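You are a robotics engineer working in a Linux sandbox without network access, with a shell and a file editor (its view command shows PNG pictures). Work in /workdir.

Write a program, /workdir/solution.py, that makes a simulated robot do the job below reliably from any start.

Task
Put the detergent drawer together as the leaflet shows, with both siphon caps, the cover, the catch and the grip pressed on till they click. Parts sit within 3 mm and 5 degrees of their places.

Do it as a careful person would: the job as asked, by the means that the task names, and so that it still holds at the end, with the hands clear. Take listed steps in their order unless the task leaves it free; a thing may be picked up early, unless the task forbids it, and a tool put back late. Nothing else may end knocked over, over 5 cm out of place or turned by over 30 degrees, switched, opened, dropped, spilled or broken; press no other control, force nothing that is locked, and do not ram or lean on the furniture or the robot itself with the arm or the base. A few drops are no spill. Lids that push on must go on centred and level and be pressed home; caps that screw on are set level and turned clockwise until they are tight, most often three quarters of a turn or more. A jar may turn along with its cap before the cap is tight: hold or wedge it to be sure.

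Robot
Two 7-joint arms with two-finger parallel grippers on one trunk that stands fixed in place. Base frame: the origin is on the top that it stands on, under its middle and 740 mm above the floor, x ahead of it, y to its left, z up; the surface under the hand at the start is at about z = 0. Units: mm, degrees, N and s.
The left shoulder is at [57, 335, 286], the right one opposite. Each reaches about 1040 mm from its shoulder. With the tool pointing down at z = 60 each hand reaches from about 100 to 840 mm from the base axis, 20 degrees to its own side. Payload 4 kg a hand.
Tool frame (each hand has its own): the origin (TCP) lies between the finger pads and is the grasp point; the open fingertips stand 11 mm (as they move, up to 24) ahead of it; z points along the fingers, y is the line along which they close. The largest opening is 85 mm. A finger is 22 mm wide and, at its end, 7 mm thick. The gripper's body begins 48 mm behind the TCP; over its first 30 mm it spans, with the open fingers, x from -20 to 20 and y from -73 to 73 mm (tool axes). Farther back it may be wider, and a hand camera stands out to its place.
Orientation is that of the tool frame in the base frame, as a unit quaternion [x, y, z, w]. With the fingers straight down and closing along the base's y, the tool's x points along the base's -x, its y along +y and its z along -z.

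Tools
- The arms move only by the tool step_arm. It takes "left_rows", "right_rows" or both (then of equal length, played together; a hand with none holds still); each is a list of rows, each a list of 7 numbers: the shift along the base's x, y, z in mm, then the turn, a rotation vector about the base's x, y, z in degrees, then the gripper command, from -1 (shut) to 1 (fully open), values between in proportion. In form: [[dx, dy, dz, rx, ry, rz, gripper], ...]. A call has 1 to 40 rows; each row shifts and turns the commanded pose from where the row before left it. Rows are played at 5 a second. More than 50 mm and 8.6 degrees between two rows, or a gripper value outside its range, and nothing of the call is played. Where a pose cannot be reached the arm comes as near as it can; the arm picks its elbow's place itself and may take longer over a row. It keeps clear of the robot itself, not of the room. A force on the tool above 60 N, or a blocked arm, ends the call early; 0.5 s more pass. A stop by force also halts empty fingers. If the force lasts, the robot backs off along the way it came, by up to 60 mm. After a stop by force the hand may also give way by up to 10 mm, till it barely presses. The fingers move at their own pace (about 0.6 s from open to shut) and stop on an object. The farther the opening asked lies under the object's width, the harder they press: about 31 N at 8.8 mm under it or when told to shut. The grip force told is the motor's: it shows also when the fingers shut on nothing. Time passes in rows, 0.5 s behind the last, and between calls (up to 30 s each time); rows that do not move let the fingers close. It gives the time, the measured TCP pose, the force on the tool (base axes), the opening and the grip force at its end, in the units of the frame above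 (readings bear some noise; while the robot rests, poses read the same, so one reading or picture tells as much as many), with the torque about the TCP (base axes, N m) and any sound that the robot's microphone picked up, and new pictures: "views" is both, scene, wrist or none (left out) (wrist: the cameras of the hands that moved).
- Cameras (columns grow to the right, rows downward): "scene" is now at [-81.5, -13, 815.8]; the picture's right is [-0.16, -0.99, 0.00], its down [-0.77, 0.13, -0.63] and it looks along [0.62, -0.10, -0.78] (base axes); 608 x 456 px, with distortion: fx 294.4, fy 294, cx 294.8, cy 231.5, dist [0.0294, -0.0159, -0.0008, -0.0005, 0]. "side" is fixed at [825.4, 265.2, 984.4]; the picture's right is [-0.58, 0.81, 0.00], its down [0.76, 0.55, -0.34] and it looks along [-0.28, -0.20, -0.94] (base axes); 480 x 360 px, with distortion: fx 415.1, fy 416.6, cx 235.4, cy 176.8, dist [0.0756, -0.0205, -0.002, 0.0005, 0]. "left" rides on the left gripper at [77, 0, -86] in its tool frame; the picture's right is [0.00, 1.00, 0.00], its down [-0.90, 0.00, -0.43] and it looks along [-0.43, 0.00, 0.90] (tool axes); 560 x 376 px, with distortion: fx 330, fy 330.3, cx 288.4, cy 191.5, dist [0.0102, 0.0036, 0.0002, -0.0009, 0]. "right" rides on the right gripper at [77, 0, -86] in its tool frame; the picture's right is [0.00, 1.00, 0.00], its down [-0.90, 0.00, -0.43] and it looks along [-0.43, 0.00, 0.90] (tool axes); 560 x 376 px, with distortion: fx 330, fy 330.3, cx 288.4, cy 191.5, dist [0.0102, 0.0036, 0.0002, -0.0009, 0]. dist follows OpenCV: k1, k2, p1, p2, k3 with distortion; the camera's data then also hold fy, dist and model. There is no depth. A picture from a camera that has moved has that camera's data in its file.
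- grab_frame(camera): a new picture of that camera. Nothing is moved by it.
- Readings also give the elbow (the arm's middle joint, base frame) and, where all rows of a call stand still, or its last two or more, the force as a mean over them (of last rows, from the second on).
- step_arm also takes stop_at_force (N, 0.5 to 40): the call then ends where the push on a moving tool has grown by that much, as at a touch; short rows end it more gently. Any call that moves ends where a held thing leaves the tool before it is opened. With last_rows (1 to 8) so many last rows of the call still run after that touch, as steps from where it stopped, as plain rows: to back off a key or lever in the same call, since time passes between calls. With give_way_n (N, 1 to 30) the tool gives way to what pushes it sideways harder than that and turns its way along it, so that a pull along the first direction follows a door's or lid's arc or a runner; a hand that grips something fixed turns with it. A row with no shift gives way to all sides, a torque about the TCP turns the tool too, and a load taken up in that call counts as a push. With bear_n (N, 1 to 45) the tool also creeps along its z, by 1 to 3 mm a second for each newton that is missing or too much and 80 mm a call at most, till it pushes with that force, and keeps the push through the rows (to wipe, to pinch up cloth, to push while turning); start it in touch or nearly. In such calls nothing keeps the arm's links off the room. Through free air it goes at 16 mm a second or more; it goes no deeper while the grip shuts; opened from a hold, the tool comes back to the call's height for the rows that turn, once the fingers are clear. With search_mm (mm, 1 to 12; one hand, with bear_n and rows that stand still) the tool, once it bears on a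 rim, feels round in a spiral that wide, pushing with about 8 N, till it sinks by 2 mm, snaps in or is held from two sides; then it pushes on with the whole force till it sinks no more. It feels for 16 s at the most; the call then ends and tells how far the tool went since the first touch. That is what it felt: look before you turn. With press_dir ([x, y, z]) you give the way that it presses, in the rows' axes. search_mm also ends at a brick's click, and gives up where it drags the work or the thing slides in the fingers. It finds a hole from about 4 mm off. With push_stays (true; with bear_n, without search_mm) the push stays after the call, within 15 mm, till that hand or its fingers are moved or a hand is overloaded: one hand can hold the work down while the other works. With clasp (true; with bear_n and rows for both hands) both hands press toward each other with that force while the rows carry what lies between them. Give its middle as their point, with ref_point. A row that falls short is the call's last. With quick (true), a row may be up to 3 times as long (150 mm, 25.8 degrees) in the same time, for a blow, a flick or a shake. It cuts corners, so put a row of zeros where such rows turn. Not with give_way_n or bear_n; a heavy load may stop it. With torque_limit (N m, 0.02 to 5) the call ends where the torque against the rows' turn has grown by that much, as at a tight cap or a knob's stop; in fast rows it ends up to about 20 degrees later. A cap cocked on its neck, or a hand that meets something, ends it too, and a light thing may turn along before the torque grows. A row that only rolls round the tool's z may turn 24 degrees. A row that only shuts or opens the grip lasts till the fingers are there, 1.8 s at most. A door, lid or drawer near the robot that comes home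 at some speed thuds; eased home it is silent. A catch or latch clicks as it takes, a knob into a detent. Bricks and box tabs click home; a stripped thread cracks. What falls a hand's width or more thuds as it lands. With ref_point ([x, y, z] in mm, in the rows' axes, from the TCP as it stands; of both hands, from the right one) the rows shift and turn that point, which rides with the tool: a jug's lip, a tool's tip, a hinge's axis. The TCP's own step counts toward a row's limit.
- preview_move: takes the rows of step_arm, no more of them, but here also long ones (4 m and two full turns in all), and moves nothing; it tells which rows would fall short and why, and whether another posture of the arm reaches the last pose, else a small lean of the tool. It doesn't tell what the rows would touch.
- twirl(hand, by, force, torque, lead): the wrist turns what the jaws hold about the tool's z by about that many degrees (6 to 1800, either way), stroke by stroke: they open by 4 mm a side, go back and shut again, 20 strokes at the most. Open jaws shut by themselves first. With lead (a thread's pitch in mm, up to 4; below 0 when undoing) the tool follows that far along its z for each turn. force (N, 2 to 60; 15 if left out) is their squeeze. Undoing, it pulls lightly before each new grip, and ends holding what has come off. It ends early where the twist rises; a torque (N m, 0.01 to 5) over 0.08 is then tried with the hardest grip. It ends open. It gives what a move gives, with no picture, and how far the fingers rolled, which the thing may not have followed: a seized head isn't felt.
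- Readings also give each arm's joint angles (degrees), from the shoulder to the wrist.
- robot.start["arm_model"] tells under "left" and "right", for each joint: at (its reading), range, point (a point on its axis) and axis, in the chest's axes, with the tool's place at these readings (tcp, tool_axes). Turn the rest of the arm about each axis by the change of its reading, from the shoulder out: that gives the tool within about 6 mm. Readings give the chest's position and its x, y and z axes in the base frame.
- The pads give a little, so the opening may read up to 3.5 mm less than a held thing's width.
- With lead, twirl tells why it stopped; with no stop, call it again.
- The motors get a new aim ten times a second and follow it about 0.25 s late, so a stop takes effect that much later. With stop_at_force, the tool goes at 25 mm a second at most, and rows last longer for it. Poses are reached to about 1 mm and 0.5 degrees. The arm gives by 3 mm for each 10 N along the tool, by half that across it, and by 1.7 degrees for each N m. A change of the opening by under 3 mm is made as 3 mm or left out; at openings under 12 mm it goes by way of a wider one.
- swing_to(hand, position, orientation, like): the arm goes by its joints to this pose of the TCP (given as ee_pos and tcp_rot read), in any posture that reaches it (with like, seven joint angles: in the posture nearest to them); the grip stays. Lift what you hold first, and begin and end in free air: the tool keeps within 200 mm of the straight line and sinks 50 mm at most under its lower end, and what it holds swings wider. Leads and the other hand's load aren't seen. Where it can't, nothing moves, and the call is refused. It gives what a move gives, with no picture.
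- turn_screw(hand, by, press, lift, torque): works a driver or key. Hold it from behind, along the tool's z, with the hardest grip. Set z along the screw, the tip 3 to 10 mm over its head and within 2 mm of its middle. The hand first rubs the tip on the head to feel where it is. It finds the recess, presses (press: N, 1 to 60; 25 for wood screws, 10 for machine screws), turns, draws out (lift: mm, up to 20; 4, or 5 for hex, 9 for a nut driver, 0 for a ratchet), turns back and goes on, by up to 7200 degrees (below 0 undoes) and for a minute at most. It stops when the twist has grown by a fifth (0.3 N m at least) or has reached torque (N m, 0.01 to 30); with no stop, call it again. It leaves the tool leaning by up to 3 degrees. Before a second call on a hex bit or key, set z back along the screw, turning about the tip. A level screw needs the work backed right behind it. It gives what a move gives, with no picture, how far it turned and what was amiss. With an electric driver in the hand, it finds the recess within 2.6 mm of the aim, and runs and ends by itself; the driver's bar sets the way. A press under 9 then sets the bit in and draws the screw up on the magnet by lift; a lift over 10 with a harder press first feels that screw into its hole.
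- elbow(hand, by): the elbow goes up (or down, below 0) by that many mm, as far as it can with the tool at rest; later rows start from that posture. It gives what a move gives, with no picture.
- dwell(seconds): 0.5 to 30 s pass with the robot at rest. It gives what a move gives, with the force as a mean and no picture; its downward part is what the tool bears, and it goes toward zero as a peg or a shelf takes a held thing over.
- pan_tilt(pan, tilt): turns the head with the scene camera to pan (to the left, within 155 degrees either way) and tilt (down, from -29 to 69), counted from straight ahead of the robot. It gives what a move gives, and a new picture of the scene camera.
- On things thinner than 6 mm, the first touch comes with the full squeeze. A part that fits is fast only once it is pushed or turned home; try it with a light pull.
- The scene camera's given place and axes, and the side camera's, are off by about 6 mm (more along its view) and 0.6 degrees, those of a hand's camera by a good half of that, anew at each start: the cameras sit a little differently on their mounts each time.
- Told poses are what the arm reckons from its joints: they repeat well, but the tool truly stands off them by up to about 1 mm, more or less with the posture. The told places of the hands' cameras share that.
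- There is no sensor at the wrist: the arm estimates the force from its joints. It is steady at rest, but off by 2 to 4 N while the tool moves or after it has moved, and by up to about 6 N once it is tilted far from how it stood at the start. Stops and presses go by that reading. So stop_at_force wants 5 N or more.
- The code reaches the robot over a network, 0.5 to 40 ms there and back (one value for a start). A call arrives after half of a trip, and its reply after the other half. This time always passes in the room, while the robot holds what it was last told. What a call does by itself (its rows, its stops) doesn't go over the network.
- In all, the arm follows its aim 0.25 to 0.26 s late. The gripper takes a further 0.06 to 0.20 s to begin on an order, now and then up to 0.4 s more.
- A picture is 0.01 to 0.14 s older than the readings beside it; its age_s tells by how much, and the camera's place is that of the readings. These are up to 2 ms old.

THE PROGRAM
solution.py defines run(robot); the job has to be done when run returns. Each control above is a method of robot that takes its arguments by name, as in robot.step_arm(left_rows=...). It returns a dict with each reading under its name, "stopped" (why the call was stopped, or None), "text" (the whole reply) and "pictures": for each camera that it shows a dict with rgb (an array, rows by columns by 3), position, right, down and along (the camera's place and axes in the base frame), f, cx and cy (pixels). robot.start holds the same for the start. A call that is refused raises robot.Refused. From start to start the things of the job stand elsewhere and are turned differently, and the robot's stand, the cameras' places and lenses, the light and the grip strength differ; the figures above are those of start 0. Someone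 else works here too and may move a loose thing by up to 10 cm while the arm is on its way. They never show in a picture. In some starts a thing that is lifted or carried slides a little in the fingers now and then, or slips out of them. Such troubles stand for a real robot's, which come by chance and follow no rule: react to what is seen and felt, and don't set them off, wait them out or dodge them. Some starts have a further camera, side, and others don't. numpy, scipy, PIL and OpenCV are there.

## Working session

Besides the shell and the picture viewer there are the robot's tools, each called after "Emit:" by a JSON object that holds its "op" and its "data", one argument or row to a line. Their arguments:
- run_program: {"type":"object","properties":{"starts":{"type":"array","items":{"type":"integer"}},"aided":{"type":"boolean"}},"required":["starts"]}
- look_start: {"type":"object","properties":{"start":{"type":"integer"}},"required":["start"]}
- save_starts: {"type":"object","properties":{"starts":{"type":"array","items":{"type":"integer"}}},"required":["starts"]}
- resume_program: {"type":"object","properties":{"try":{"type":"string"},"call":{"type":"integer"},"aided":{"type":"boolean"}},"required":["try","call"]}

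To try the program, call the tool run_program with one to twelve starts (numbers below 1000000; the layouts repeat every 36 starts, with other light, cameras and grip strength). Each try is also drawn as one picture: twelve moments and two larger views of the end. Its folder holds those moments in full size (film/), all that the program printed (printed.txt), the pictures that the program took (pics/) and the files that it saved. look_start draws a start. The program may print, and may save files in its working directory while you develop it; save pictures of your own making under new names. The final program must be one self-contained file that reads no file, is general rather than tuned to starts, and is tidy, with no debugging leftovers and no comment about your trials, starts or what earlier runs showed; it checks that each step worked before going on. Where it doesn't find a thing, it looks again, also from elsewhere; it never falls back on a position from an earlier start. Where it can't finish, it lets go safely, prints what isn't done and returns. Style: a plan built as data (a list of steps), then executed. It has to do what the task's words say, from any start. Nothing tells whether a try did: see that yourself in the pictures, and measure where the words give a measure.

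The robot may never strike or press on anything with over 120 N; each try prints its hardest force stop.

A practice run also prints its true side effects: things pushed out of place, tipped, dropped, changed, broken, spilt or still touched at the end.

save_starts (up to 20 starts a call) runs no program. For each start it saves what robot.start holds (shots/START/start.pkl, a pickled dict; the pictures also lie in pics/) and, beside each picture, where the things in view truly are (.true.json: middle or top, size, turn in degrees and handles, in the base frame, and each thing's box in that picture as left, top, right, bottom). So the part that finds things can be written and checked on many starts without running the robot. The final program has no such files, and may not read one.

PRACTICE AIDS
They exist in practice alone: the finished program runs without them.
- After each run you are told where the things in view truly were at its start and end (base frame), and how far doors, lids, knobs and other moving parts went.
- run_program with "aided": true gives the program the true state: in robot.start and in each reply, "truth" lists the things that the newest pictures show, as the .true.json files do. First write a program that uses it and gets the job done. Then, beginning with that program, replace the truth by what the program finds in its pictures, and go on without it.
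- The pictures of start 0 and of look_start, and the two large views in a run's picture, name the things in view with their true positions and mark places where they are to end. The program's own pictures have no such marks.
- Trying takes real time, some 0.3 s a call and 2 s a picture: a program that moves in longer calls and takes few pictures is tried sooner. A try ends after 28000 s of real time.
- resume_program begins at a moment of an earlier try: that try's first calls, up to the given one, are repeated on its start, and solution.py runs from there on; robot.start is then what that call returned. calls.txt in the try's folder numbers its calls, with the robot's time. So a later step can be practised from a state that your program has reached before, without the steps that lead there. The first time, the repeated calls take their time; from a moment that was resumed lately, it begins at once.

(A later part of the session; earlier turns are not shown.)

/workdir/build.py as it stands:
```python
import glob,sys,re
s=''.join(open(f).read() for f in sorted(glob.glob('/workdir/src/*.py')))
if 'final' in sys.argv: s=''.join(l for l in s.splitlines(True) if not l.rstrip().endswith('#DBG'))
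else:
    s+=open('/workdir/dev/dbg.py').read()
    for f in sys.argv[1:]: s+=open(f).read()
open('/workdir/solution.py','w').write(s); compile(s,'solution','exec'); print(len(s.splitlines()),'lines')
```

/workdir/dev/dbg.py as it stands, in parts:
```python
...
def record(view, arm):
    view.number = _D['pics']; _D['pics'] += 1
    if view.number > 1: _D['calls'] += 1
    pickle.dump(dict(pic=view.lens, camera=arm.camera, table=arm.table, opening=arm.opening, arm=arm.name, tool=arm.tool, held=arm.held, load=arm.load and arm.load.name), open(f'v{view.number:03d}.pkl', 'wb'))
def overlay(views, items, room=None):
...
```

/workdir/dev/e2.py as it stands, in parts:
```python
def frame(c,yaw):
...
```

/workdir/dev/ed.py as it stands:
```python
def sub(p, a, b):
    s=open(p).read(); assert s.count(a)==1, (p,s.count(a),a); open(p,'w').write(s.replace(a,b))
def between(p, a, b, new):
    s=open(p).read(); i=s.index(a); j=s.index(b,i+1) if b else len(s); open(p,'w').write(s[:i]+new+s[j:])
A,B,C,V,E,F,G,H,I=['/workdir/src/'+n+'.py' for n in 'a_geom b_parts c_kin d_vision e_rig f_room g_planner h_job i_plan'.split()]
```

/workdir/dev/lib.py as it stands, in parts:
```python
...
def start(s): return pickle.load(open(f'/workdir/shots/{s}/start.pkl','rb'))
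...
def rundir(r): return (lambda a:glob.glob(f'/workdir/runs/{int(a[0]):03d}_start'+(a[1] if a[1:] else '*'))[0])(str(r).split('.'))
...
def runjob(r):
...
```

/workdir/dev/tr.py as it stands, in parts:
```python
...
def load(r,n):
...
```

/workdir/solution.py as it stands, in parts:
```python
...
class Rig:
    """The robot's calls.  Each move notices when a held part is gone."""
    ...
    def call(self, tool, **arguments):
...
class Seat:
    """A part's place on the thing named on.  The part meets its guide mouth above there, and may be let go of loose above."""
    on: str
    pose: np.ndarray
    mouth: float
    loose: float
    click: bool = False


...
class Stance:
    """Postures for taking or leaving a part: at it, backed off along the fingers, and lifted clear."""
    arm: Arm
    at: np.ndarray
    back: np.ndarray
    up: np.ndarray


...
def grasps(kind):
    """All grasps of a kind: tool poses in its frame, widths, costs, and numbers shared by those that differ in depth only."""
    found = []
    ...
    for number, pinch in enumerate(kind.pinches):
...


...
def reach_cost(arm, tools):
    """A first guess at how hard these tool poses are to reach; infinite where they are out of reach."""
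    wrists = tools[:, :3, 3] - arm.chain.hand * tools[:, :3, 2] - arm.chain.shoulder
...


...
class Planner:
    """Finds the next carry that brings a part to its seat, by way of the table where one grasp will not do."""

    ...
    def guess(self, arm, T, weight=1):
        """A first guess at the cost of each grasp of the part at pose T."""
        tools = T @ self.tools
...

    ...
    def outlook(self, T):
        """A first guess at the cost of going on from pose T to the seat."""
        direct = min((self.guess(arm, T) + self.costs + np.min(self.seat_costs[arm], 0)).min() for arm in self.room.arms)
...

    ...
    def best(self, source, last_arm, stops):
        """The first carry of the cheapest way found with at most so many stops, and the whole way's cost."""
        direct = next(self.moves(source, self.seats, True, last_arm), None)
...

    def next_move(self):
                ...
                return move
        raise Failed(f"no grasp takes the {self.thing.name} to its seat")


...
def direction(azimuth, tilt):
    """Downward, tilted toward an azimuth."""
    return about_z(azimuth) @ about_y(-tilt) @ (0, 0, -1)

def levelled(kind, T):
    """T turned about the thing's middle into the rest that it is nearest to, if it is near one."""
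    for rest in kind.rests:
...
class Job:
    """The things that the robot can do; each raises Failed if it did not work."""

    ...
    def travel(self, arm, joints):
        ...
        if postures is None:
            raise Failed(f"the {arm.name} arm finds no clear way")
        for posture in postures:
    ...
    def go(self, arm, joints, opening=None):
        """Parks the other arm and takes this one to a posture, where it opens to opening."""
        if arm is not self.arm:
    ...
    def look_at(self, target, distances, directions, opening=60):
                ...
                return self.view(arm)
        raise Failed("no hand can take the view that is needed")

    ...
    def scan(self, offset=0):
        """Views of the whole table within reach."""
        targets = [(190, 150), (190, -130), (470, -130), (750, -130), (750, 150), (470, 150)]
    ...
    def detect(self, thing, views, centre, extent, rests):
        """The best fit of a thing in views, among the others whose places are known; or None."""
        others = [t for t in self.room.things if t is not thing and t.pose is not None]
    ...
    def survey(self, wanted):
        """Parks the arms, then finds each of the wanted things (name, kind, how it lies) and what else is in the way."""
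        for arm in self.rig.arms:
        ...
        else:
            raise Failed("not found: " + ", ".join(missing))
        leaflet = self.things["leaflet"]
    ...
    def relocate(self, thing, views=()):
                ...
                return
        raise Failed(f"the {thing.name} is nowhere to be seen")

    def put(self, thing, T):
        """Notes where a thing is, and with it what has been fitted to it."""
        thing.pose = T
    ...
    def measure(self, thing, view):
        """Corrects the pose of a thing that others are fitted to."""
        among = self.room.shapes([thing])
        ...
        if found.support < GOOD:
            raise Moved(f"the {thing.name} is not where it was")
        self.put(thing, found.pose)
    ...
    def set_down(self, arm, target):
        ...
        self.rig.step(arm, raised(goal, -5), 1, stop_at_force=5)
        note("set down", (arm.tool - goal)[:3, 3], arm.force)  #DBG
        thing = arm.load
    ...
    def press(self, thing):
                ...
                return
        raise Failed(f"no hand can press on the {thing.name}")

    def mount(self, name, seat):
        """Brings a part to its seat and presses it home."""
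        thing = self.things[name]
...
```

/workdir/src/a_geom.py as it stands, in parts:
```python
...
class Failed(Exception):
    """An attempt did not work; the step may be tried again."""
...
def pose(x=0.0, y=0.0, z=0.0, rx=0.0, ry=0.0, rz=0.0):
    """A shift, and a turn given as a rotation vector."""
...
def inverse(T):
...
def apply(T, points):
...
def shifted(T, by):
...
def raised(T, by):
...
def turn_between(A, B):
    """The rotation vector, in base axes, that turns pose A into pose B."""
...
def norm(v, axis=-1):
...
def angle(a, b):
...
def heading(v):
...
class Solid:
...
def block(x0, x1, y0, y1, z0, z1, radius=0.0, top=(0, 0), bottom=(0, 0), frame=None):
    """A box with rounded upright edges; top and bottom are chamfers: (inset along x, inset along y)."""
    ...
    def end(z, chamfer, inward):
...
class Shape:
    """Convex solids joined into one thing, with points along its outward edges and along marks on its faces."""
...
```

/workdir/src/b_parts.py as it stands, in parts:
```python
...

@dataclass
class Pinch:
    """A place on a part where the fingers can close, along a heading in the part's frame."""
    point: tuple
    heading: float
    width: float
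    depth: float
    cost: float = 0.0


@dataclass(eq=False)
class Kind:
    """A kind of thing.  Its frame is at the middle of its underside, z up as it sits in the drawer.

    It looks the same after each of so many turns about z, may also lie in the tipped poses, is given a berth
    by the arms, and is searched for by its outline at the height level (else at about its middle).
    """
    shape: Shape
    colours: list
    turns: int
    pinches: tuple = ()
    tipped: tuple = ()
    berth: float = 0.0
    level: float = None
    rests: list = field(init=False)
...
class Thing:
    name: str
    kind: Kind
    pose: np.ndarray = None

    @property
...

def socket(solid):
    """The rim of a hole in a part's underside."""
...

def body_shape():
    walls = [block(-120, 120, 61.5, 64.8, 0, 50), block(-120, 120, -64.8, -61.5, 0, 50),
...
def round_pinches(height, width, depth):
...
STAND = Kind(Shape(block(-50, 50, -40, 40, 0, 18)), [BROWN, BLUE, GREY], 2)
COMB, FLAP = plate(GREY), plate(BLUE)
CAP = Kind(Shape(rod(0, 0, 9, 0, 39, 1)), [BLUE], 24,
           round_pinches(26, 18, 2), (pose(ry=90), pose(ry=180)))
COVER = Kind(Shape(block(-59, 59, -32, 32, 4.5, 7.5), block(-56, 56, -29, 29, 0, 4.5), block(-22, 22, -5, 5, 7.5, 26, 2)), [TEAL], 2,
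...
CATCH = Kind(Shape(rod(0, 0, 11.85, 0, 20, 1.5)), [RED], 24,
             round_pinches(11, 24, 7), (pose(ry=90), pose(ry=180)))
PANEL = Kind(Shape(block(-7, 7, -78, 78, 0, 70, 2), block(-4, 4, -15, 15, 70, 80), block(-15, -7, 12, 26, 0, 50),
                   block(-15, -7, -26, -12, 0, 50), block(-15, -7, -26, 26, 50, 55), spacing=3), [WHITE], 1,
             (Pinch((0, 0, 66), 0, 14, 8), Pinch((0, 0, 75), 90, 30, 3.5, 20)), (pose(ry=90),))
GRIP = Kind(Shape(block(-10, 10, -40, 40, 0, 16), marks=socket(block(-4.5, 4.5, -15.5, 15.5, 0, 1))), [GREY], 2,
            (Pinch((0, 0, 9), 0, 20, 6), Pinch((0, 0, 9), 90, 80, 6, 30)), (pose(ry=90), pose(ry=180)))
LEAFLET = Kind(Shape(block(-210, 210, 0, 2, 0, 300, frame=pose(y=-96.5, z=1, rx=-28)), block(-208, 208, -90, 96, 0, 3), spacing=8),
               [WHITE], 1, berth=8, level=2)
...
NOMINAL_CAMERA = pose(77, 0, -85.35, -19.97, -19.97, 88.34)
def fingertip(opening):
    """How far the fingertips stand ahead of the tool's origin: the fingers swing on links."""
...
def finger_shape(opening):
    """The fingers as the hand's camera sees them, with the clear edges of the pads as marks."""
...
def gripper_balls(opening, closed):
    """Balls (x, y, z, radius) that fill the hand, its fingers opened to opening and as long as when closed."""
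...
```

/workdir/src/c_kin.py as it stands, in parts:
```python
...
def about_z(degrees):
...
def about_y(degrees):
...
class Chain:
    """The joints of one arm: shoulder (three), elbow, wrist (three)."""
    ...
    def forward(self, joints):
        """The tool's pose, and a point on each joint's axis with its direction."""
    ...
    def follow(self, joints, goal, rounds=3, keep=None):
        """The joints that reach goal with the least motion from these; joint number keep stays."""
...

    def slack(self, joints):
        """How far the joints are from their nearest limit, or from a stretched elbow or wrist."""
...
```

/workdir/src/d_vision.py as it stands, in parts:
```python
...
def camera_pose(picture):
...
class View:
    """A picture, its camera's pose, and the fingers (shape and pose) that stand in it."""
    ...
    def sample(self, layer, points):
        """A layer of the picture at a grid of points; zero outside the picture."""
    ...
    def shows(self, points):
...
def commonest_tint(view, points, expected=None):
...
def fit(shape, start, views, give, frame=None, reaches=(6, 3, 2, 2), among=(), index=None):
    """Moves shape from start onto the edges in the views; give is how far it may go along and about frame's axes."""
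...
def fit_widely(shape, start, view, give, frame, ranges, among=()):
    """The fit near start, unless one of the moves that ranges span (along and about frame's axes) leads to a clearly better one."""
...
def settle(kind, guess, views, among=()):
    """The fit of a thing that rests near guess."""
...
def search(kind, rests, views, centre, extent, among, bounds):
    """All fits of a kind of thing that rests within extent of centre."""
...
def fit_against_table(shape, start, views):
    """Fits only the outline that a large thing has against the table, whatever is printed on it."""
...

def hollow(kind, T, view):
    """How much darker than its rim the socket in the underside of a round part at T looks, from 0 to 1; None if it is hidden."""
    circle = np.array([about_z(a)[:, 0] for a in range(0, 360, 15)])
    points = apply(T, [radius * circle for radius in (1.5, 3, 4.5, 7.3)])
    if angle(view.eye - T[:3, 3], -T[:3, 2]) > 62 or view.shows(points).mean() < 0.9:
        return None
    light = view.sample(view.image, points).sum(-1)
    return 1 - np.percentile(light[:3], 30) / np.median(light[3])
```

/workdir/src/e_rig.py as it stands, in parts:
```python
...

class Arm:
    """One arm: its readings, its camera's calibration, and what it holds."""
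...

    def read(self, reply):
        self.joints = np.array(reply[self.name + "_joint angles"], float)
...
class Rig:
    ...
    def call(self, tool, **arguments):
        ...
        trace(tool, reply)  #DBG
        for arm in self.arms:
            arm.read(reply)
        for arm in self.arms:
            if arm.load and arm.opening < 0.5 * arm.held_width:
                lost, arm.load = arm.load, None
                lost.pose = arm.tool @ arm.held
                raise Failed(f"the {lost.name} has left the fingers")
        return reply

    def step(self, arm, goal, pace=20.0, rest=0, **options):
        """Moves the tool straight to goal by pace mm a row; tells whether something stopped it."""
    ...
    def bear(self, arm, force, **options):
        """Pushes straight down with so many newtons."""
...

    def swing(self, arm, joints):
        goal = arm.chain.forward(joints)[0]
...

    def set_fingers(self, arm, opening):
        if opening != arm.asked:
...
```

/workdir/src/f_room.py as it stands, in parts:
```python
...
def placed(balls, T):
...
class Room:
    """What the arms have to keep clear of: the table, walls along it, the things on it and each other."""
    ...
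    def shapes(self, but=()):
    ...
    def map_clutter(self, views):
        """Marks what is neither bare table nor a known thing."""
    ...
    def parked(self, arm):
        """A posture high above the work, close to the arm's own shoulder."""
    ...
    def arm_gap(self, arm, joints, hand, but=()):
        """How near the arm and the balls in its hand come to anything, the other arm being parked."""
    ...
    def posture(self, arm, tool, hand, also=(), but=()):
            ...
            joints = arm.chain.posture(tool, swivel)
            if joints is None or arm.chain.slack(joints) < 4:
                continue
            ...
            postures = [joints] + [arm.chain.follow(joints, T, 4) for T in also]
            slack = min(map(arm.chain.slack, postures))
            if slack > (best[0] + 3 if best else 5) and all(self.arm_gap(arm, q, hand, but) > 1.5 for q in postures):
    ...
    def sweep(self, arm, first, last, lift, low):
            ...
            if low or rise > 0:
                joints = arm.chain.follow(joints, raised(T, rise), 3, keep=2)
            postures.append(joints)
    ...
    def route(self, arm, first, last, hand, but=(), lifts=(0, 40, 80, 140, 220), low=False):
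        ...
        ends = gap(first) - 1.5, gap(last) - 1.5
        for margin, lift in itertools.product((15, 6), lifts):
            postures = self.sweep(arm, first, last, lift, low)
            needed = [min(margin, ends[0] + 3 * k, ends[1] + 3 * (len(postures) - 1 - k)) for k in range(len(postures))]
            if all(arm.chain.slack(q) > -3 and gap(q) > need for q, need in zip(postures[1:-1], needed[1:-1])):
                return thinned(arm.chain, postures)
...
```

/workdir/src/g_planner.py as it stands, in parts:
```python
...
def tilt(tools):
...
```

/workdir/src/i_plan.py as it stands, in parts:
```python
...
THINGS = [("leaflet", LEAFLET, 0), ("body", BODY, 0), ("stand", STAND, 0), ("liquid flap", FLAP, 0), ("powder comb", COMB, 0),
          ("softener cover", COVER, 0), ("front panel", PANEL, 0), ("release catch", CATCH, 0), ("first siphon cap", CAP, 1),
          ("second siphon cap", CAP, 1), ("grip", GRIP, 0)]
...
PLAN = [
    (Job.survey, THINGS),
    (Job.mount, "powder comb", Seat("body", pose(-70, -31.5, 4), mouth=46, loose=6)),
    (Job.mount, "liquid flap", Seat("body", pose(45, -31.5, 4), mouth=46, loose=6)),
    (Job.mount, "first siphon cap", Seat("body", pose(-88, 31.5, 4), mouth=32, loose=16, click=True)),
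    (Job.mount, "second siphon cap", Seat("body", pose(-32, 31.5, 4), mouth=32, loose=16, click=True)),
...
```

Emit:
{"op": "run_program", "data": {
  "starts": [4],
  "aided": true
}}

```text
start 4: the program ran to its end; ended at 71 s after 25 calls; force stops 0; side effects: none; picture: runs/014_start4/film.png
truly, at the start (base frame, mm): detergent drawer body middle [515.0, 134.0, 26.0], turned -98.0 degrees; liquid flap middle [656.0, 73.0, 38.0], turned -164.0 degrees; powder comb middle [704.0, 87.0, 38.0], turned -164.0 degrees; drawer front panel middle [329.0, 110.0, 40.0], turned -13.0 degrees; siphon cap middle [682.0, -92.0, 9.0], turned 161.0 degrees; siphon cap middle [385.0, -70.0, 9.0], turned 94.0 degrees; softener cover middle [553.0, -93.0, 13.0], turned 144.0 degrees; release catch middle [233.0, -69.0, 10.0], turned 118.0 degrees; drawer grip middle [199.0, -167.0, 8.0], turned -124.0 degrees; slotted drying stand middle [680.0, 80.0, 9.0], turned -164.0 degrees; detergent drawer leaflet middle [556.0, -326.0, 133.0], turned -170.0 degrees
truly, at the end (base frame, mm): detergent drawer body middle [515.0, 134.0, 26.0], turned -98.0 degrees; liquid flap middle [656.0, 73.0, 38.0], turned -164.0 degrees; powder comb middle [704.0, 87.0, 38.0], turned -164.0 degrees; drawer front panel middle [329.0, 110.0, 40.0], turned -13.0 degrees; siphon cap middle [682.0, -92.0, 9.0], turned 161.0 degrees; siphon cap middle [385.0, -70.0, 9.0], turned 94.0 degrees; softener cover middle [553.0, -93.0, 13.0], turned 144.0 degrees; release catch middle [233.0, -69.0, 10.0], turned 118.0 degrees; drawer grip middle [199.0, -167.0, 8.0], turned -124.0 degrees; detergent drawer leaflet middle [556.0, -326.0, 133.0], turned -170.0 degrees
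.  15.   0.] [672.4 220.8 415.2] -> [ 0.   0.1  0.  -0.4  0.   0.7  0.3] None 2.0
 [ 10.  10.   0. 100.   0.   8.   0.] [691.9 217.3 447.4] -> [-0.7  0.  -0.7 -0.2 -0.8  0.3  1.2] None 1.0
 [ 10.  10.   0. 100.   0.   3.   0.] [703.3 215.3 471.7] -> [ 1.6  0.   1.7  0.  -0.1  0.  -0.2] None 1.0
 [ 10.  10.   0. 100.   0.   0.   0.] [709.2 214.3 486.8] -> [ 1.6  0.   1.7 -0.2 -0.1  0.5 -0.2] None 0.9
 [ 10.  10.   0. 100.   0.  -3.   0.] [714.2 213.4 502.2] -> [ 2.6 -0.1  2.8 -0.3 -0.3  0.6  0. ] None 0.8
 [ 10.  10.   0. 100.   0. -10.   0.] [722.9 211.9 538.9] -> [ 0.1  0.   0.2 -0.2  0.9  0.6 -0.8] None 1.1
 [ 10.  10.   0. 100.   0. -30.   0.] [723.  211.9 646.4] -> [ 0.1  0.   0.2 -0.2  0.4  0.4 -0.4] None 1.7
 [ 10.  10.   0. 100.   0.  30.   0.] [618.7 230.3 355.6] -> [-1.2 -0.1 -1.5  0.2  0.8 -0.3 -0.7] None 3.7
 [ 10.  10.   0. 100.  60.   5. -60.] [707.6 238.5 474.3] -> [ 1.7 -0.1  2.  -0.1 -5.5 -0.2  5.5] None 3.7
 [ 10.  10.   0. 100. -60.  -5.  60.] [716.8 236.8 500.2] -> [ 0.3  0.   0.7  0.1  7.4  0.5 -7.4] None 6.5
 [  10.    10.     0.   100.  -138.    -4.6   56. ] [705.1 232.3 470.1] -> [ 0.   0.   0.1  0.3  3.3  0.4 -3. ] None 4.8
 [ 10.   10.    0.  100.  -32.    4.9 -56. ] [698.2 202.  466.3] -> [-0.9  0.  -1.   0.4 -1.9 -0.6  2.2] None 6.3
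 [  10.   10.    0.  100. -150.  -15.   40.] [683.2 260.  425.4] -> [ 0.3 -0.1  0.2  0.3  1.4  0.4 -1.2] None 6.6
 [ 10.  10.   0. 100. -60.  25. -74.] [640.7 111.4 435.6] -> [ 2.8 -0.1  3.   0.2 -0.6  0.   0.4] None 6.4
 [ 10.  10.   0. 100.   0.  40.   0.] [575.2 237.9 324.7] -> [ 1.3 -0.1  1.6  0.2 -0.6 -0.2  0.5] None 4.4
low [  8.6  10.    0.  147.7   0.   22.3 171.4] [250. 300. 100.] REFUSED it found no way there; nothing moved
low [  8.6  20.3   0.  151.2  -0.    8.5 171.4] [250. 300.  60.] REFUSED it found no way there; nothing moved
low [  8.6  24.6   0.  152.3  -0.    3.1 171.4] [250. 300.  45.] REFUSED it found no way there; nothing moved
low [  8.6  27.6   0.  152.9   0.4  -0.4 171. ] [250. 300.  35.] REFUSED it found no way there; nothing moved
low [  8.6  29.1   0.  153.2   0.   -2.2 171.3] [250. 300.  30.] REFUSED it found no way there; nothing moved
low [  8.6  20.3   0.  151.2  -0.    8.5 171.4] [250. 300.  60.] REFUSED it found no way there; nothing moved
low [ -0.3  29.    0.  144.5   0.    6.5 180.3] [300. 330.  32.] -> [ -4.1   0.3  -5.5  -0.1  23.2   0.4 -23.9] None 10.3
low [  8.6  10.    0.  147.7   0.   22.3 171.4] [250. 300. 100.] REFUSED it found no way there; nothing moved
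```

```bash
cd /workdir && cat > dev/t13.py <<'EOF'
exec(open('/workdir/dev/lib.py').read())
def loadroom(r):
    job,s=runjob(r); fc,th,walls=pickle.load(open(rundir(r)+'/room.pkl','rb')); K={n:k for n,k,_ in THINGS}
    job.room.from_clutter=fc.astype(float); job.room.walls=walls
    for n,T in th:
        if n in K: job.things[n]=Thing(n,K[n],T); job.room.things.append(job.things[n])
    return job
for r,ai,pairs in (('13.4',0,[([25.1,36.2,2.7,108.1,-138.7,-4.6,56.3],[24.17,34.98,4.04,109.1,-32.76,4.88,-56.6]),([16.5,35.3,-6.9,108.8,-141.9,-5.3,55],[21.83,33.96,4.2,109.09,-15.61,8.74,-79.81]),([-23.2,38.8,-43.1,113.4,-151.4,-14.9,25.6],[8.2,30.46,5.37,115.54,-63.77,27.56,-75.43])]),('13.5',1,[([29.8,43.2,-13.7,88.1,-30,9.4,15],[29.87,43.12,-14.28,90.62,-112.8,-4.83,94.89]),([35.3,42.2,-5,90.8,-31.9,2.5,10.3],[29.71,41.99,-15.92,96.75,-77.2,-15.42,53.89])])):
    job=loadroom(r); arm=job.rig.arms[ai]; hand=gripper_balls(18,18)
    for a,b in pairs:
        for q in np.linspace(a,b,5):
            T=arm.chain.forward(q)[0]; hb=placed(hand,T)
            print(T[:3,3].round(),round(tilt(T)),'gap',round(job.room.arm_gap(arm,q,hand)),'low',(hb@(0,0,1,-1)).min().round(),end=' | ')
        print()
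EOF
python dev/t13.py
```

```text
[618. 116. 109.] 33 gap 22 low 79.0 | [628. 112. 119.] 35 gap 22 low 89.0 | [628. 106. 122.] 36 gap 23 low 93.0 | [620. 104. 120.] 35 gap 22 low 91.0 | [608. 112. 113.] 32 gap 27 low 84.0 | 
[608. 112. 114.] 32 gap 28 low 85.0 | [626. 112. 126.] 36 gap 28 low 97.0 | [626. 108. 130.] 36 gap 32 low 100.0 | [614. 115. 123.] 33 gap 26 low 93.0 | [602. 143. 112.] 29 gap 33 low 83.0 | 
[550. 175. 118.] 29 gap 40 low 90.0 | [597. 194. 120.] 33 gap 40 low 90.0 | [614. 186. 130.] 38 gap 40 low 101.0 | [594. 172. 131.] 37 gap 40 low 102.0 | [543. 178. 120.] 30 gap 40 low 93.0 | 
[586. 170. 169.] 44 gap 40 low 139.0 | [597. 178. 181.] 47 gap 40 low 151.0 | [610. 173. 185.] 49 gap 40 low 156.0 | [619. 159. 180.] 48 gap 40 low 151.0 | [618. 141. 167.] 45 gap 40 low 137.0 | 
[618. 142. 167.] 45 gap 40 low 138.0 | [621. 141. 171.] 47 gap 40 low 142.0 | [625. 132. 171.] 48 gap 40 low 142.0 | [625. 116. 165.] 47 gap 40 low 136.0 | [619.  94. 153.] 45 gap 40 low 125.0 | 
```

```bash
cd /workdir && sed -n 178,196p runs/013_start4/calls.txt
```

```text
178 342.2 s step_arm
179 343.3 s step_arm
180 344.4 s dwell
181 344.4 s grab_frame
182 346.6 s swing_to
183 348.0 s swing_to
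184 349.5 s swing_to
185 351.4 s swing_to
186 354.1 s swing_to
187 355.1 s step_arm
188 356.0 s step_arm
189 357.6 s step_arm
190 359.1 s step_arm
191 360.1 s step_arm
192 361.1 s dwell
193 361.1 s grab_frame
194 362.5 s step_arm
195 363.5 s dwell
196 363.6 s grab_frame
```

```bash
cd /workdir && cat > /tmp/e.py <<'EOF'

def run(robot):
    np.set_printoptions(precision=1, suppress=True, linewidth=220)
    global calibrate
    calibrate = lambda *a: None
    class S(dict):
        def __missing__(s, k): return {'left': None, 'right': None}
    robot.start = S(robot.start, pictures={'left': None, 'right': None}, arm_model=MODEL) if 'arm_model' not in robot.start else S(robot.start, pictures={'left': None, 'right': None})
    rig = Rig(robot); arm = rig.arms[0]; arm.asked = 0
    print(arm.joints)
    def sw(q, tag='', like=True):
        q = np.array(q, float); goal = arm.chain.forward(q)[0]
        try:
            r = rig.call("swing_to", hand=arm.name, position=goal[:3, 3].tolist(), **(dict(like=q.tolist()) if like else {}), orientation=Rotation.from_matrix(goal[:3, :3]).as_quat().tolist())
            print(tag, q, goal[:3,3], '->', arm.joints - q, r['stopped']); return True
        except robot.Refused as e: print(tag, q, goal[:3,3], 'REFUSED', e)
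    a = arm.joints.copy(); b = np.array([24.17,34.98,4.04,109.1,-32.76,4.88,-56.6])
    sw(b, 'again')
    sw(b, 'again')
    for f in (0.2, 0.4, 0.6, 0.8, 1):
        sw(a + f * (b - a), f)
    sw([8.2,30.46,5.37,115.54,-63.77,27.56,-75.43], 'end')
    sw(a, 'back')
    sw([8.2,30.46,5.37,115.54,-63.77,27.56,-75.43], 'end')
def trace(*a): pass
def note(*a): pass
EOF
python -c "
import pickle,json
st=pickle.load(open('/workdir/shots/4/start.pkl','rb')); print('MODEL =',st['arm_model'])" >> /tmp/e.py
cat src/*.py /tmp/e.py > solution.py
```

```text
(no output)
```

Emit:
{"op": "resume_program", "data": {
  "try": "013_start4",
  "call": 186
}}

```text
start 4: the program ran to its end; ended at 370 s after 10 calls; force stops 0; side effects: sd siphon0 is still touched; picture: runs/015_start4/film.png
truly, at the start (base frame, mm): detergent drawer body middle [515.0, 134.0, 26.0], turned -98.0 degrees; liquid flap middle [656.0, 73.0, 38.0], turned -164.0 degrees; powder comb middle [704.0, 87.0, 38.0], turned -164.0 degrees; drawer front panel middle [329.0, 110.0, 40.0], turned -13.0 degrees; siphon cap middle [682.0, -92.0, 9.0], turned 161.0 degrees; siphon cap middle [385.0, -70.0, 9.0], turned 94.0 degrees; softener cover middle [553.0, -93.0, 13.0], turned 144.0 degrees; release catch middle [233.0, -69.0, 10.0], turned 118.0 degrees; drawer grip middle [199.0, -167.0, 8.0], turned -124.0 degrees; slotted drying stand middle [680.0, 80.0, 9.0], turned -164.0 degrees; detergent drawer leaflet middle [556.0, -326.0, 133.0], turned -170.0 degrees
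truly, at the end (base frame, mm): detergent drawer body middle [516.0, 135.0, 26.0], turned -97.0 degrees; liquid flap middle [480.0, 98.0, 37.0], turned 83.0 degrees; powder comb middle [495.0, 213.0, 37.0], turned -97.0 degrees; drawer front panel middle [329.0, 110.0, 40.0], turned -13.0 degrees; siphon cap middle [553.0, 166.0, 90.0], turned 128.0 degrees; siphon cap middle [559.0, 222.0, 24.0], turned 82.0 degrees; softener cover middle [553.0, -93.0, 13.0], turned 144.0 degrees; release catch middle [233.0, -69.0, 10.0], turned 118.0 degrees; drawer grip middle [199.0, -167.0, 8.0], turned -124.0 degrees; slotted drying stand middle [680.0, 80.0, 9.0], turned -164.0 degrees; medium bamboo cane middle [865.0, 0.0, 17.0], turned 180.0 degrees; thick bamboo cane middle [909.0, 0.0, 19.0], turned 180.0 degrees
[  25.1   36.2    2.7  108.1 -138.7   -4.6   56.3]
again [ 24.2  35.    4.  109.1 -32.8   4.9 -56.6] [608.  112.2 113.1] REFUSED it found no way there; nothing moved
again [ 24.2  35.    4.  109.1 -32.8   4.9 -56.6] [608.  112.2 113.1] REFUSED it found no way there; nothing moved
0.2 [  24.9   36.     3.   108.3 -117.5   -2.7   33.7] [627.1 113.8 117.1] -> [-0.4  0.  -0.5 -0.1 -0.2 -0.1  0.6] None
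0.4 [ 24.7  35.7   3.2 108.5 -96.3  -0.8  11.1] [629.4 108.4 121.6] -> [-0.7 -0.  -1.  -0.2 -8.7 -0.6  9. ] None
0.6 [ 24.5  35.5   3.5 108.7 -75.1   1.1 -11.4] [625.7 104.1 122.1] -> [ -0.1   0.1  -0.5   0.1 -28.9  -0.6  28.9] None
0.8 [ 24.4  35.2   3.8 108.9 -53.9   3.  -34. ] [617.6 104.6 118.7] -> [-0.2 -0.  -0.1  0.2 -7.  -0.1  7.2] None
1 [ 24.2  35.    4.  109.1 -32.8   4.9 -56.6] [608.  112.2 113.1] -> [ 0.9  0.   1.5 -0.1 -6.7  0.7  6.7] None
end [  8.2  30.5   5.4 115.5 -63.8  27.6 -75.4] [543.1 177.9 119.7] -> [ 0.8  0.   1.3 -0.2 -0.1  0.9  0. ] None
back [  25.1   36.2    2.7  108.1 -138.7   -4.6   56.3] [618.5 116.3 109.3] REFUSED it found no way there; nothing moved
end [  8.2  30.5   5.4 115.5 -63.8  27.6 -75.4] [543.1 177.9 119.7] -> [ 0.9  0.   1.4 -0.2 -0.   0.9 -0.1] None
```

```bash
cd /workdir && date && cp -r src bak/src_03 && python - <<'EOF'
exec(open('/workdir/dev/ed.py').read())
# ---- parts
sub(B,'''    It looks the same after each of so many turns about z, may also lie in the tipped poses, is given a berth
    by the arms, and is searched for by its outline at the height level (else at about its middle).
''','''    It looks the same after each of so many turns about z, may also lie in the tipped poses, may have a socket
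    of these half widths in its underside, is given a berth by the arms, and is searched for by its outline at
    the height level (else at about its middle).
''')
sub(B,'''    berth: float = 0.0
''','''    socket: tuple = None
    berth: float = 0.0
''')
sub(B,'''    name: str
    kind: Kind
    pose: np.ndarray = None
''','''    """A thing's last known pose; it may be astray from there, or its socket may be at the other end."""
    name: str
    kind: Kind
    pose: np.ndarray = None
    astray: bool = False
    socket_seen: bool = False
''')
between(B,"def socket(solid)","def body_shape","")
sub(B,"round_pinches(26, 18, 2), (pose(ry=90), pose(ry=180)))","round_pinches(26, 18, 2), (pose(ry=90),), (6, 6))")
sub(B,"round_pinches(11, 24, 7), (pose(ry=90), pose(ry=180)))","round_pinches(11, 23.7, 7), (pose(ry=90),), (6, 6))")
sub(B,"(Pinch((0, 0, 66), 0, 14, 8), Pinch((0, 0, 75), 90, 30, 3.5, 20)), (pose(ry=90),))","""(Pinch((0, 0, 66), 0, 14, 9), Pinch((0, 0, 75), 90, 30, 3.5, 20), Pinch((-11, 0, 42), 90, 52, 4, 10)),
             (pose(ry=90), pose(ry=-90)))""")
sub(B,"Shape(block(-10, 10, -40, 40, 0, 16), marks=socket(block(-4.5, 4.5, -15.5, 15.5, 0, 1)))","Shape(block(-10, 10, -40, 40, 0, 16))")
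sub(B,"Pinch((0, 0, 9), 90, 80, 6, 30)), (pose(ry=90), pose(ry=180)))","Pinch((0, 0, 9), 90, 80, 6, 30)), (pose(ry=90),), (4.5, 15.5))")
# ---- kinematics
between(C,"    def slack(",None,'''    def lifted(self, joints, by):
        """The joints that raise the tool by so much while the wrist stays as it is."""
        joints, used = np.array(joints, float), [0, 1, 3]
        goal = self.forward(joints)[0][:3, 3] + (0, 0, by)
        for _ in range(3 + int(abs(by) / 60)):
            T, points, axes = self.forward(joints)
            J = np.cross(axes, T[:3, 3] - points)[used].T
            joints[used] += np.degrees(J.T @ np.linalg.solve(J @ J.T + 900 * np.eye(3), goal - T[:3, 3]))
        return joints

    def slack(self, joints):
        """How far the joints are from their nearest limit, or from a stretched elbow."""
        return min((joints - self.limits[:, 0]).min(), (self.limits[:, 1] - joints).min(), joints[3] - 12)

    def ease(self, joints):
        """The slack for straight moves of the tool, which also need a bent wrist."""
        return min(self.slack(joints), abs(joints[5]) - 6)
''')
# ---- room
sub(F,"arm.chain.slack(joints) < 4","arm.chain.ease(joints) < 4")
sub(F,"slack = min(map(arm.chain.slack, postures))","slack = min(map(arm.chain.ease, postures))")
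sub(F,"joints = arm.chain.follow(joints, raised(T, rise), 3, keep=2)","joints = arm.chain.lifted(joints, rise)")
sub(F,"itertools.product((15, 6), lifts)","itertools.product((22, 12, 5), lifts)")
sub(F,"arm.chain.slack(q) > -3 and","arm.chain.slack(q) > min(1, *map(arm.chain.slack, (first, last))) - 0.5 and")
# ---- vision
between(V,"def hollow(",None,'''def hollow(kind, T, view):
    """How much darker than its rim the socket of a part at T looks, from 0 to 1; None if it is hidden."""
    circle, socket = np.array([about_z(a)[:, 0] for a in range(0, 360, 15)]), np.r_[kind.socket, 0]
    points = apply(T, [circle * size for size in (0.25 * socket, 0.5 * socket, 0.75 * socket, (socket + kind.shape.high) / 2)])
    if angle(view.eye - T[:3, 3], -T[:3, 2]) > 62 or view.shows(points).mean() < 0.9:
        return None
    light = view.sample(view.image, points).sum(-1)
    return 1 - np.percentile(light[:3], 30) / np.median(light[3])
''')
# ---- rig
between(E,"    def swing(","    def set_fingers",'''    def swing(self, arm, joints, start=None):
        """Moves the joints to a posture, in shorter swings where a long one is refused."""
        start, goal = arm.joints if start is None else start, arm.chain.forward(joints)[0]
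        try:
            self.call("swing_to", hand=arm.name, position=goal[:3, 3].tolist(), like=joints.tolist(),
                      orientation=Rotation.from_matrix(goal[:3, :3]).as_quat().tolist())
        except self.robot.Refused:
            note("refused", start, joints)  #DBG
            if abs(joints - start).max() < 10:
                self.step(arm, goal, 5, stop_at_force=15)
            else:
                self.swing(arm, (start + joints) / 2, start)
                self.swing(arm, joints, (start + joints) / 2)
        if norm(arm.tool[:3, 3] - goal[:3, 3]) > 8 or norm(turn_between(arm.tool, goal)) > 4:
            raise Failed(f"the {arm.name} arm did not get there")

''')
between(E,"class Arm:","    def read(",'''@dataclass
class Hold:
    """A part in the fingers: its pose in the tool's frame as taken, as taken or after its last slide, and as last seen."""
    thing: Thing
    width: float
    taken: np.ndarray
    settled: np.ndarray
    seen: np.ndarray
    image: np.ndarray = None
    poor: bool = False


class Arm:
    """One arm: its readings, its camera's calibration, and what it holds."""

    def __init__(self, name, start):
        chest = pose(*start["chest position"])
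        chest[:3, :3] = np.array(start["chest axes"]).T
        self.name, self.chain = name, Chain(start["arm_model"][name], chest)
        self.asked, self.hold = 85.0, None
        self.read(start)
        self.camera, self.table = calibrate(start["pictures"][name], self.opening), None

''')
between(E,'''        for arm in self.arms:
            if arm.load and''','''        return reply''','''        for arm in self.arms:
            if arm.hold:
                thing = arm.hold.thing
                thing.pose = arm.tool @ arm.hold.seen
                if arm.opening < min(0.5 * arm.hold.width, 3) or "left the" in str(reply["stopped"]):
                    arm.hold, thing.astray = None, True
                    raise Failed(f"the {thing.name} has left the fingers")
''')
EOF
cat > src/g_planner.py <<'EOF'


# ---------------------------------------------------------------- choosing hands and grasps

SPREAD = 14        # how much wider than a part the fingers open
APPROACH = 60      # how far before a part the hand stops to look
LIFT = 75          # how high a part is lifted off the table
REGRASP_COST = 22
SWITCH_COST = 5


@dataclass
class Seat:
    """A part's place on the thing named on.  The part meets its guide mouth above there, and may be let go of loose above."""
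    on: str
    pose: np.ndarray
    mouth: float
    loose: float
    click: bool = False


@dataclass
class Stance:
    """Postures for taking or leaving a part: at it, backed off along the fingers, and lifted clear."""
    at: np.ndarray
    back: np.ndarray
    up: np.ndarray


@dataclass
class Move:
    """One carry of a part; grasp is the tool's pose in the part's frame.  Without take, the part is in the hand already."""
    arm: Arm
    grasp: np.ndarray
    width: float
    take: Stance
    leave: Stance
    target: np.ndarray
    seated: bool
    cost: float


@functools.cache
def grasps(kind):
    """All grasps of a kind: tool poses in its frame, widths, costs, and numbers shared by those that differ in depth only."""
    found = []
    face = np.array([(x, 0, -z) for x in np.arange(-10, 11, 1.0) for z in np.arange(0.5, 30, 1.0)])
    for number, pinch in enumerate(kind.pinches):
        if number and kind.turns > 2:
            turn = pose(rz=pinch.heading)
            found += [(turn @ T, *rest, group + 100 * number) for T, *rest, group in found if group < 100]
            continue
        balls = gripper_balls(min(pinch.width + SPREAD, 85), pinch.width)
        for group, (flip, lean) in enumerate(itertools.product((90, -90), np.arange(-180, 180, 7.5))):
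            for depth in pinch.depth - np.arange(0, 11, 1.25):
                tip = pose(*pinch.point, rz=pinch.heading + flip) @ pose(ry=180 + lean) @ pose(z=depth)
                area = min((kind.shape.distance(apply(tip, face + (0, side * (pinch.width / 2 - 0.4), 0))) < 0).sum() for side in (-1, 1))
                T = tip @ pose(z=-fingertip(pinch.width))
                if area > 12 and (kind.shape.distance(apply(T, balls[:, :3])) - balls[:, 3]).min() > 1:
                    end_on = max(22 - angle((T @ NOMINAL_CAMERA)[:3, 3], (0, 0, 1)), 0)
                    cost = pinch.cost + 250 / area + 0.3 * (pinch.depth - depth) + 0.7 * end_on
                    found.append((T, pinch.width, cost, group + 100 * number))
    return found


def load_balls(kind):
    points = kind.shape.points[::len(kind.shape.points) // 70 + 1]
    return np.c_[points, np.zeros(len(points))]


def reach_cost(arm, tools):
    """A first guess at how hard these tool poses are to reach; infinite where they are out of reach."""
    wrists = tools[:, :3, 3] - arm.chain.hand * tools[:, :3, 2] - arm.chain.shoulder
    near, far = norm(wrists), norm(wrists + (0, 0, 80))
    cost = np.clip((far - 690) / 8, 0, None) + np.clip((300 - near) / 15, 0, None)
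    return np.where((np.maximum(near, far) < 728) & (np.minimum(near, far) > 255) & (tools[:, 2, 2] < -0.4), cost, np.inf)


def tilt(tools):
    return np.degrees(np.arccos(np.clip(-tools[..., 2, 2], -1, 1)))


def shunned(avoid, arm, tool):
    """Whether that arm has already failed at a pose like this."""
    return any(arm is a and norm(turn_between(tool, T)) < 20 and norm((tool - T)[:3, 3]) < 90 for a, T in avoid)


class Planner:
    """Finds the next carry that brings a part to its seat, by way of the table where one grasp will not do."""

    def __init__(self, room, thing, base, seat, arm, avoid):
        self.room, self.thing, self.seat, self.arm, self.avoid = room, thing, seat, arm, avoid
        in_hand = [(inverse(arm.hold.seen), arm.opening, np.inf, -1)] if arm.hold else []
        self.tools, self.widths, self.costs, self.groups = map(np.array, zip(*grasps(thing.kind), *in_hand))
        self.tips = fingertip(self.widths)
        self.seats = [base.pose @ seat.pose @ pose(rz=360 * k / thing.kind.turns) for k in range(thing.kind.turns)]
        self.seat_costs = {arm: [self.guess(arm, raised(T, seat.loose), 4) for T in self.seats] for arm in room.arms}
        self.stances = {}

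    def guess(self, arm, T, weight=1):
        """A first guess at the cost of each grasp of the part at pose T."""
        tools = T @ self.tools
        lowest = tools[:, 2, 3] + self.tips * tools[:, 2, 2] - 11 * abs(tools[:, 2, 0]) - (self.widths / 2 + 14) * abs(tools[:, 2, 1])
        clear = (lowest > np.where(self.groups < 0, -4, 1)) & (abs(tools[:, 2, 1]) < 0.3)
        for side, offset in self.room.walls:
            clear &= (tools[:, :3, 3] - arm.chain.hand * tools[:, :3, 2]) @ side < offset - 55
        return np.where(clear, reach_cost(arm, tools) + weight * (tilt(tools) / 15) ** 2, np.inf)

    def stance(self, arm, T, grasp, seated):
        key = arm, T.tobytes(), grasp
        if key not in self.stances:
            tool = raised(T, self.seat.loose * seated) @ self.tools[grasp]
            rise = max(self.seat.mouth - self.seat.loose + 30, 50) if seated else LIFT
            hand = gripper_balls(min(self.widths[grasp] + SPREAD * (0.6 if seated else 1), 85), self.widths[grasp])
            way_in = np.vstack([placed(hand, tool @ pose(z=-d)) for d in (0, 20, 40)])
            postures = None
            if not shunned(self.avoid, arm, tool) and self.room.gap(way_in, [self.thing]) > 1.5:
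                postures = self.room.posture(arm, tool, hand, (tool @ pose(z=-APPROACH), raised(tool, rise)), [self.thing])
            self.stances[key] = postures and Stance(*postures)
        return self.stances[key]

    def moves(self, source, targets, seated, last_arm):
        """The carries from source (None: the hand) to any of targets, the cheapest first."""
        options = []
        for arm in self.room.arms:
            if source is None:
                taking = np.where((self.groups < 0) & (arm is last_arm), 0, np.inf)
            else:
                taking = self.guess(arm, source) + self.costs + SWITCH_COST * (arm is not last_arm)
            for k, target in enumerate(targets):
                cost = taking + (self.seat_costs[arm][k] if seated else self.guess(arm, target))
                order = np.argsort(cost)[:np.isfinite(cost).sum()]
                ahead = 0 if seated or not len(order) else self.outlook(target)
                options += [(cost[g] + ahead, cost[g], arm, g, target) for g in order[np.unique(self.groups[order], return_index=True)[1]]]
        for _, cost, arm, grasp, target in sorted(options, key=lambda option: option[0])[:6000]:
            take = None if source is None else self.stance(arm, source, grasp, False)
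            leave = (take or source is None) and self.stance(arm, target, grasp, seated)
            if leave:
                yield Move(arm, self.tools[grasp], self.widths[grasp], take, leave, target, seated, cost)

    def outlook(self, T):
        """A first guess at the cost of going on from pose T to the seat."""
        direct = min((self.guess(arm, T) + self.costs + np.min(self.seat_costs[arm], 0)).min() for arm in self.room.arms)
        way = norm((T - self.seats[0])[:2, 3]) + norm((T - self.thing.pose)[:2, 3])
        return min(direct, 100 + 40 * (1 - T[2, 2])) + way / 100

    def spots(self, toppling=False):
        """Poses in which the part can be put down on the bare table; with toppling, also those in which it will not stay."""
        kind, room = self.thing.kind, self.room
        places = [u * room.along + w * room.across for u in range(150, 760, 25) for w in range(-250, 301, 25)]
        gaps = [room.gap(np.array([[*place[:2], z, kind.shape.radius] for z in (5, 25)]), [self.thing]) for place in places]
        chosen = []
        for gap, place in sorted(zip(gaps, places), key=lambda p: norm(p[1] - self.thing.middle) / 12 - p[0]):
            if gap > 12 and all(norm(place - other) > 90 for other in chosen):
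                chosen.append(place)
        poses = []
        for rest in kind.rests[kind.shape.high[0] < 5 and not toppling:]:
            for place, yaw in itertools.product(chosen[:8], range(0, 360, 15 if rest[2, 2] > 0.9 and kind.turns > 2 else 30)):
                T = pose(rz=yaw) @ rest
                poses.append(shifted(T, place - apply(T, kind.shape.middle) * (1, 1, 0)))
        return poses

    def best(self, source, last_arm, stops):
        """The first carry of the cheapest way found with at most so many stops, and the whole way's cost."""
        direct = next(self.moves(source, self.seats, True, last_arm), None)
        best = (direct, direct.cost) if direct else (None, np.inf)
        if stops and best[1] > REGRASP_COST + 10:
            tried = []
            for move in self.moves(source, self.spots(), False, last_arm):
                if all(norm((move.target - T)[:3, 3]) > 1 or angle(move.target[:3, 2], T[:3, 2]) > 1 for T in tried):
                    tried.append(move.target)
                    cost = move.cost + REGRASP_COST + self.best(move.target, move.arm, stops - 1)[1]
                    if cost < np.inf or len(tried) > 5:
                        return (move, cost) if cost < best[1] else best
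        return best

    def put_away(self):
        """A move that frees the hand, or None."""
        return next((move for toppling in (False, True) for move in self.moves(None, self.spots(toppling), False, self.arm)), None)

    def next_move(self):
        if self.arm.hold:
            onward = None if self.arm.hold.poor else self.best(None, self.arm, 0)[0]
            move = onward or self.put_away()
        else:
            move = self.best(self.thing.pose, self.arm, 1)[0] or self.best(self.thing.pose, self.arm, 2)[0]
        if not move:
            raise Failed(f"no grasp takes the {self.thing.name} to its seat")
        return move
EOF
cat > src/h_job.py <<'EOF'


# ---------------------------------------------------------------- skills

GOOD = 0.6         # the share of a thing's edges that has to show
ATTEMPTS = 8       # how often a step is taken up again
PRESS_FORCES = 18, 27, 36, 45

# The moves along and about the axes that are searched, for a part between the pads and for a thing on the table.
IN_HAND = np.arange(-12, 12.1, 1), [0], np.arange(-6, 21.1, 1.5), [0], np.arange(-21, 21.1, 1), [0]
ON_TABLE = np.arange(-12, 12.1, 1), np.arange(-12, 12.1, 1), (-2, 0, 2), [0], [0], np.arange(-4.5, 4.6, 0.75)


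def direction(azimuth, tilt):
    """Downward, tilted toward an azimuth."""
    return about_z(azimuth) @ about_y(-tilt) @ (0, 0, -1)


def levelled(kind, T):
    """T turned about the thing's middle into the rest that it is nearest to, if it is near one."""
    for rest in kind.rests:
        for up in (rest[2, :3], -rest[2, :3]):
            if angle(T[2, :3], up) < 3:
                middle = pose(*apply(T, kind.shape.middle))
                return middle @ pose(0, 0, 0, *np.degrees(np.cross(T[:3, :3] @ up, (0, 0, 1)))) @ inverse(middle) @ T
    return T


def flipped(kind, T):
    return T @ pose(*kind.shape.middle) @ pose(rx=180) @ pose(*-kind.shape.middle)


def apart(A, B, point):
    """How far a point of a thing, and by what angle the thing, is moved from pose A to pose B."""
    return norm(apply(A, point) - apply(B, point)), norm(turn_between(A, B))


class Job:
    """The things that the robot can do; each raises Failed if it did not work."""

    def __init__(self, robot):
        self.rig, scene = Rig(robot), robot.start["pictures"]["scene"]
        self.room = Room(self.rig.arms, View(scene, camera_pose(scene)))
        self.arm = self.rig.arms[0]
        self.things, self.seats, self.avoid = {}, {}, []
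        for arm in self.rig.arms:
            self.view(arm, robot.start["pictures"][arm.name])

    # ------------------------------------------------------------ getting about

    def hand(self, arm):
        """Balls that fill the hand and what it holds, in the tool's frame."""
        if arm.hold:
            return np.vstack([gripper_balls(arm.opening, arm.opening), placed(load_balls(arm.hold.thing.kind), arm.hold.seen)])
        return gripper_balls(max(arm.opening, arm.asked), min(arm.opening, arm.asked))

    def travel(self, arm, joints):
        """Takes the arm to a posture by a clear way; a part is carried low."""
        way = functools.partial(self.room.route, arm, hand=self.hand(arm), but=[arm.hold and arm.hold.thing], low=bool(arm.hold))
        postures = way(arm.joints, joints)
        for height in (150, 300) * (postures is None):
            stops = [arm.chain.lifted(q, height) for q in (arm.joints, joints)]
            for middle in (stops, [self.room.parked(arm)], [stops[0], self.room.parked(arm), stops[1]]):
                if postures is None and all(arm.chain.slack(q) > 0 for q in middle):
                    legs = [way(a, b) for a, b in itertools.pairwise([arm.joints, *middle, joints])]
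                    postures = sum(legs, []) if all(legs) else None
        if postures is None:
            note("no way", arm.joints, joints)  #DBG
            raise Failed(f"the {arm.name} arm finds no clear way")
        for posture in postures:
            self.rig.swing(arm, posture)

    def park(self, arm):
        if abs(arm.joints - self.room.parked(arm)).max() > 10:
            self.travel(arm, self.room.parked(arm))

    def go(self, arm, joints, opening=None):
        """Parks the other arm and takes this one to a posture, where it opens to opening."""
        if arm is not self.arm:
            self.park(self.arm)
            self.arm = arm
        if opening is not None and opening < arm.asked:
            self.rig.set_fingers(arm, opening)
        hold = arm.hold
        try:
            self.travel(arm, joints)
        except Failed:
            if arm.hold is hold:
                self.avoid.append((arm, arm.chain.forward(joints)[0]))
            raise
        if opening is not None:
            self.rig.set_fingers(arm, opening)

    def back_off(self):
        """Raises the working hand out of whatever it is close to."""
        arm = self.arm
        balls = placed(self.hand(arm), arm.tool)
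        if min(self.room.gap(balls, [arm.hold and arm.hold.thing]), (balls @ (0, 0, 1, -1)).min()) < 20:
            self.rig.step(arm, raised(arm.tool, 45), 5, stop_at_force=25)

    # ------------------------------------------------------------ looking

    def view(self, arm, picture=None):
        picture = picture or self.rig.picture(arm)
        view = View(picture, arm.tool @ arm.camera, (finger_shape(arm.opening), arm.tool))
        if arm.table is None:
            arm.table = commonest_tint(view, self.room.top[::3], self.room.tint)
        view.table = arm.table
        record(view, arm)  #DBG
        return view

    def look_at(self, target, distances, directions, opening=60):
        """A view of target along the first of directions that a hand can take; a hand that holds a part looks itself."""
        hold, options = self.arm.hold, []
        for (k, along), distance, arm in itertools.product(enumerate(directions), distances, [self.arm] if hold else self.rig.arms):
            aim = Rotation.align_vectors([along], [(0, 0, 1)])[0].as_rotvec(degrees=True)
            for roll in range(0, 360, 30):
                tool = pose(*(target - distance * along), *aim) @ pose(rz=roll) @ inverse(NOMINAL_CAMERA)
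                joints = arm.chain.posture(tool, 0)
                if joints is not None and tilt(tool) < 65:
                    effort = abs(joints - arm.joints).max() / 40 + 2 * SWITCH_COST * (arm is not self.arm) + tilt(tool) / 15
                    options.append((4 * k + 4 * distances.index(distance) + effort, arm, tool))
        hand = (self.hand(self.arm) if hold else gripper_balls(opening, opening)) + (0, 0, 0, 10)
        for _, arm, tool in sorted(options, key=lambda option: option[0]):
            postures = not shunned(self.avoid, arm, tool) and self.room.posture(arm, tool, hand, but=[hold and hold.thing])
            if postures:
                self.go(arm, postures[0], None if hold else opening)
                return self.view(arm)
        raise Failed("no hand can take the view that is needed")

    def look_down(self, target, distance):
        outward = heading(target)
        return self.look_at(target, [distance, 1.25 * distance], [direction(outward + a, t) for a, t in
                                                                  ((0, 0), (0, 15), (180, 15), (0, 30), (180, 30), (0, 45))], 85)

    def scan(self, offset=0):
        """Views of the whole table within reach."""
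        targets = [(190, 150), (190, -130), (470, -130), (750, -130), (750, 150), (470, 150)]
        return [self.look_down((u + offset) * self.room.along + (w + offset / 2) * self.room.across, 480 - abs(offset)) for u, w in targets]

    def with_riders(self, thing):
        """A thing, and all that moves with it."""
        riders = [part for part, seat in self.seats.items() if seat.on == thing.name]
        riders += [part for part in self.things.values() if thing.kind is STAND and part.kind in (COMB, FLAP) and part not in self.seats]
        return [thing] + [rider for part in riders for rider in self.with_riders(part)]

    def detect(self, thing, views, centre, extent, rests):
        """The best fit of a thing in views, among the others whose places are known; or None."""
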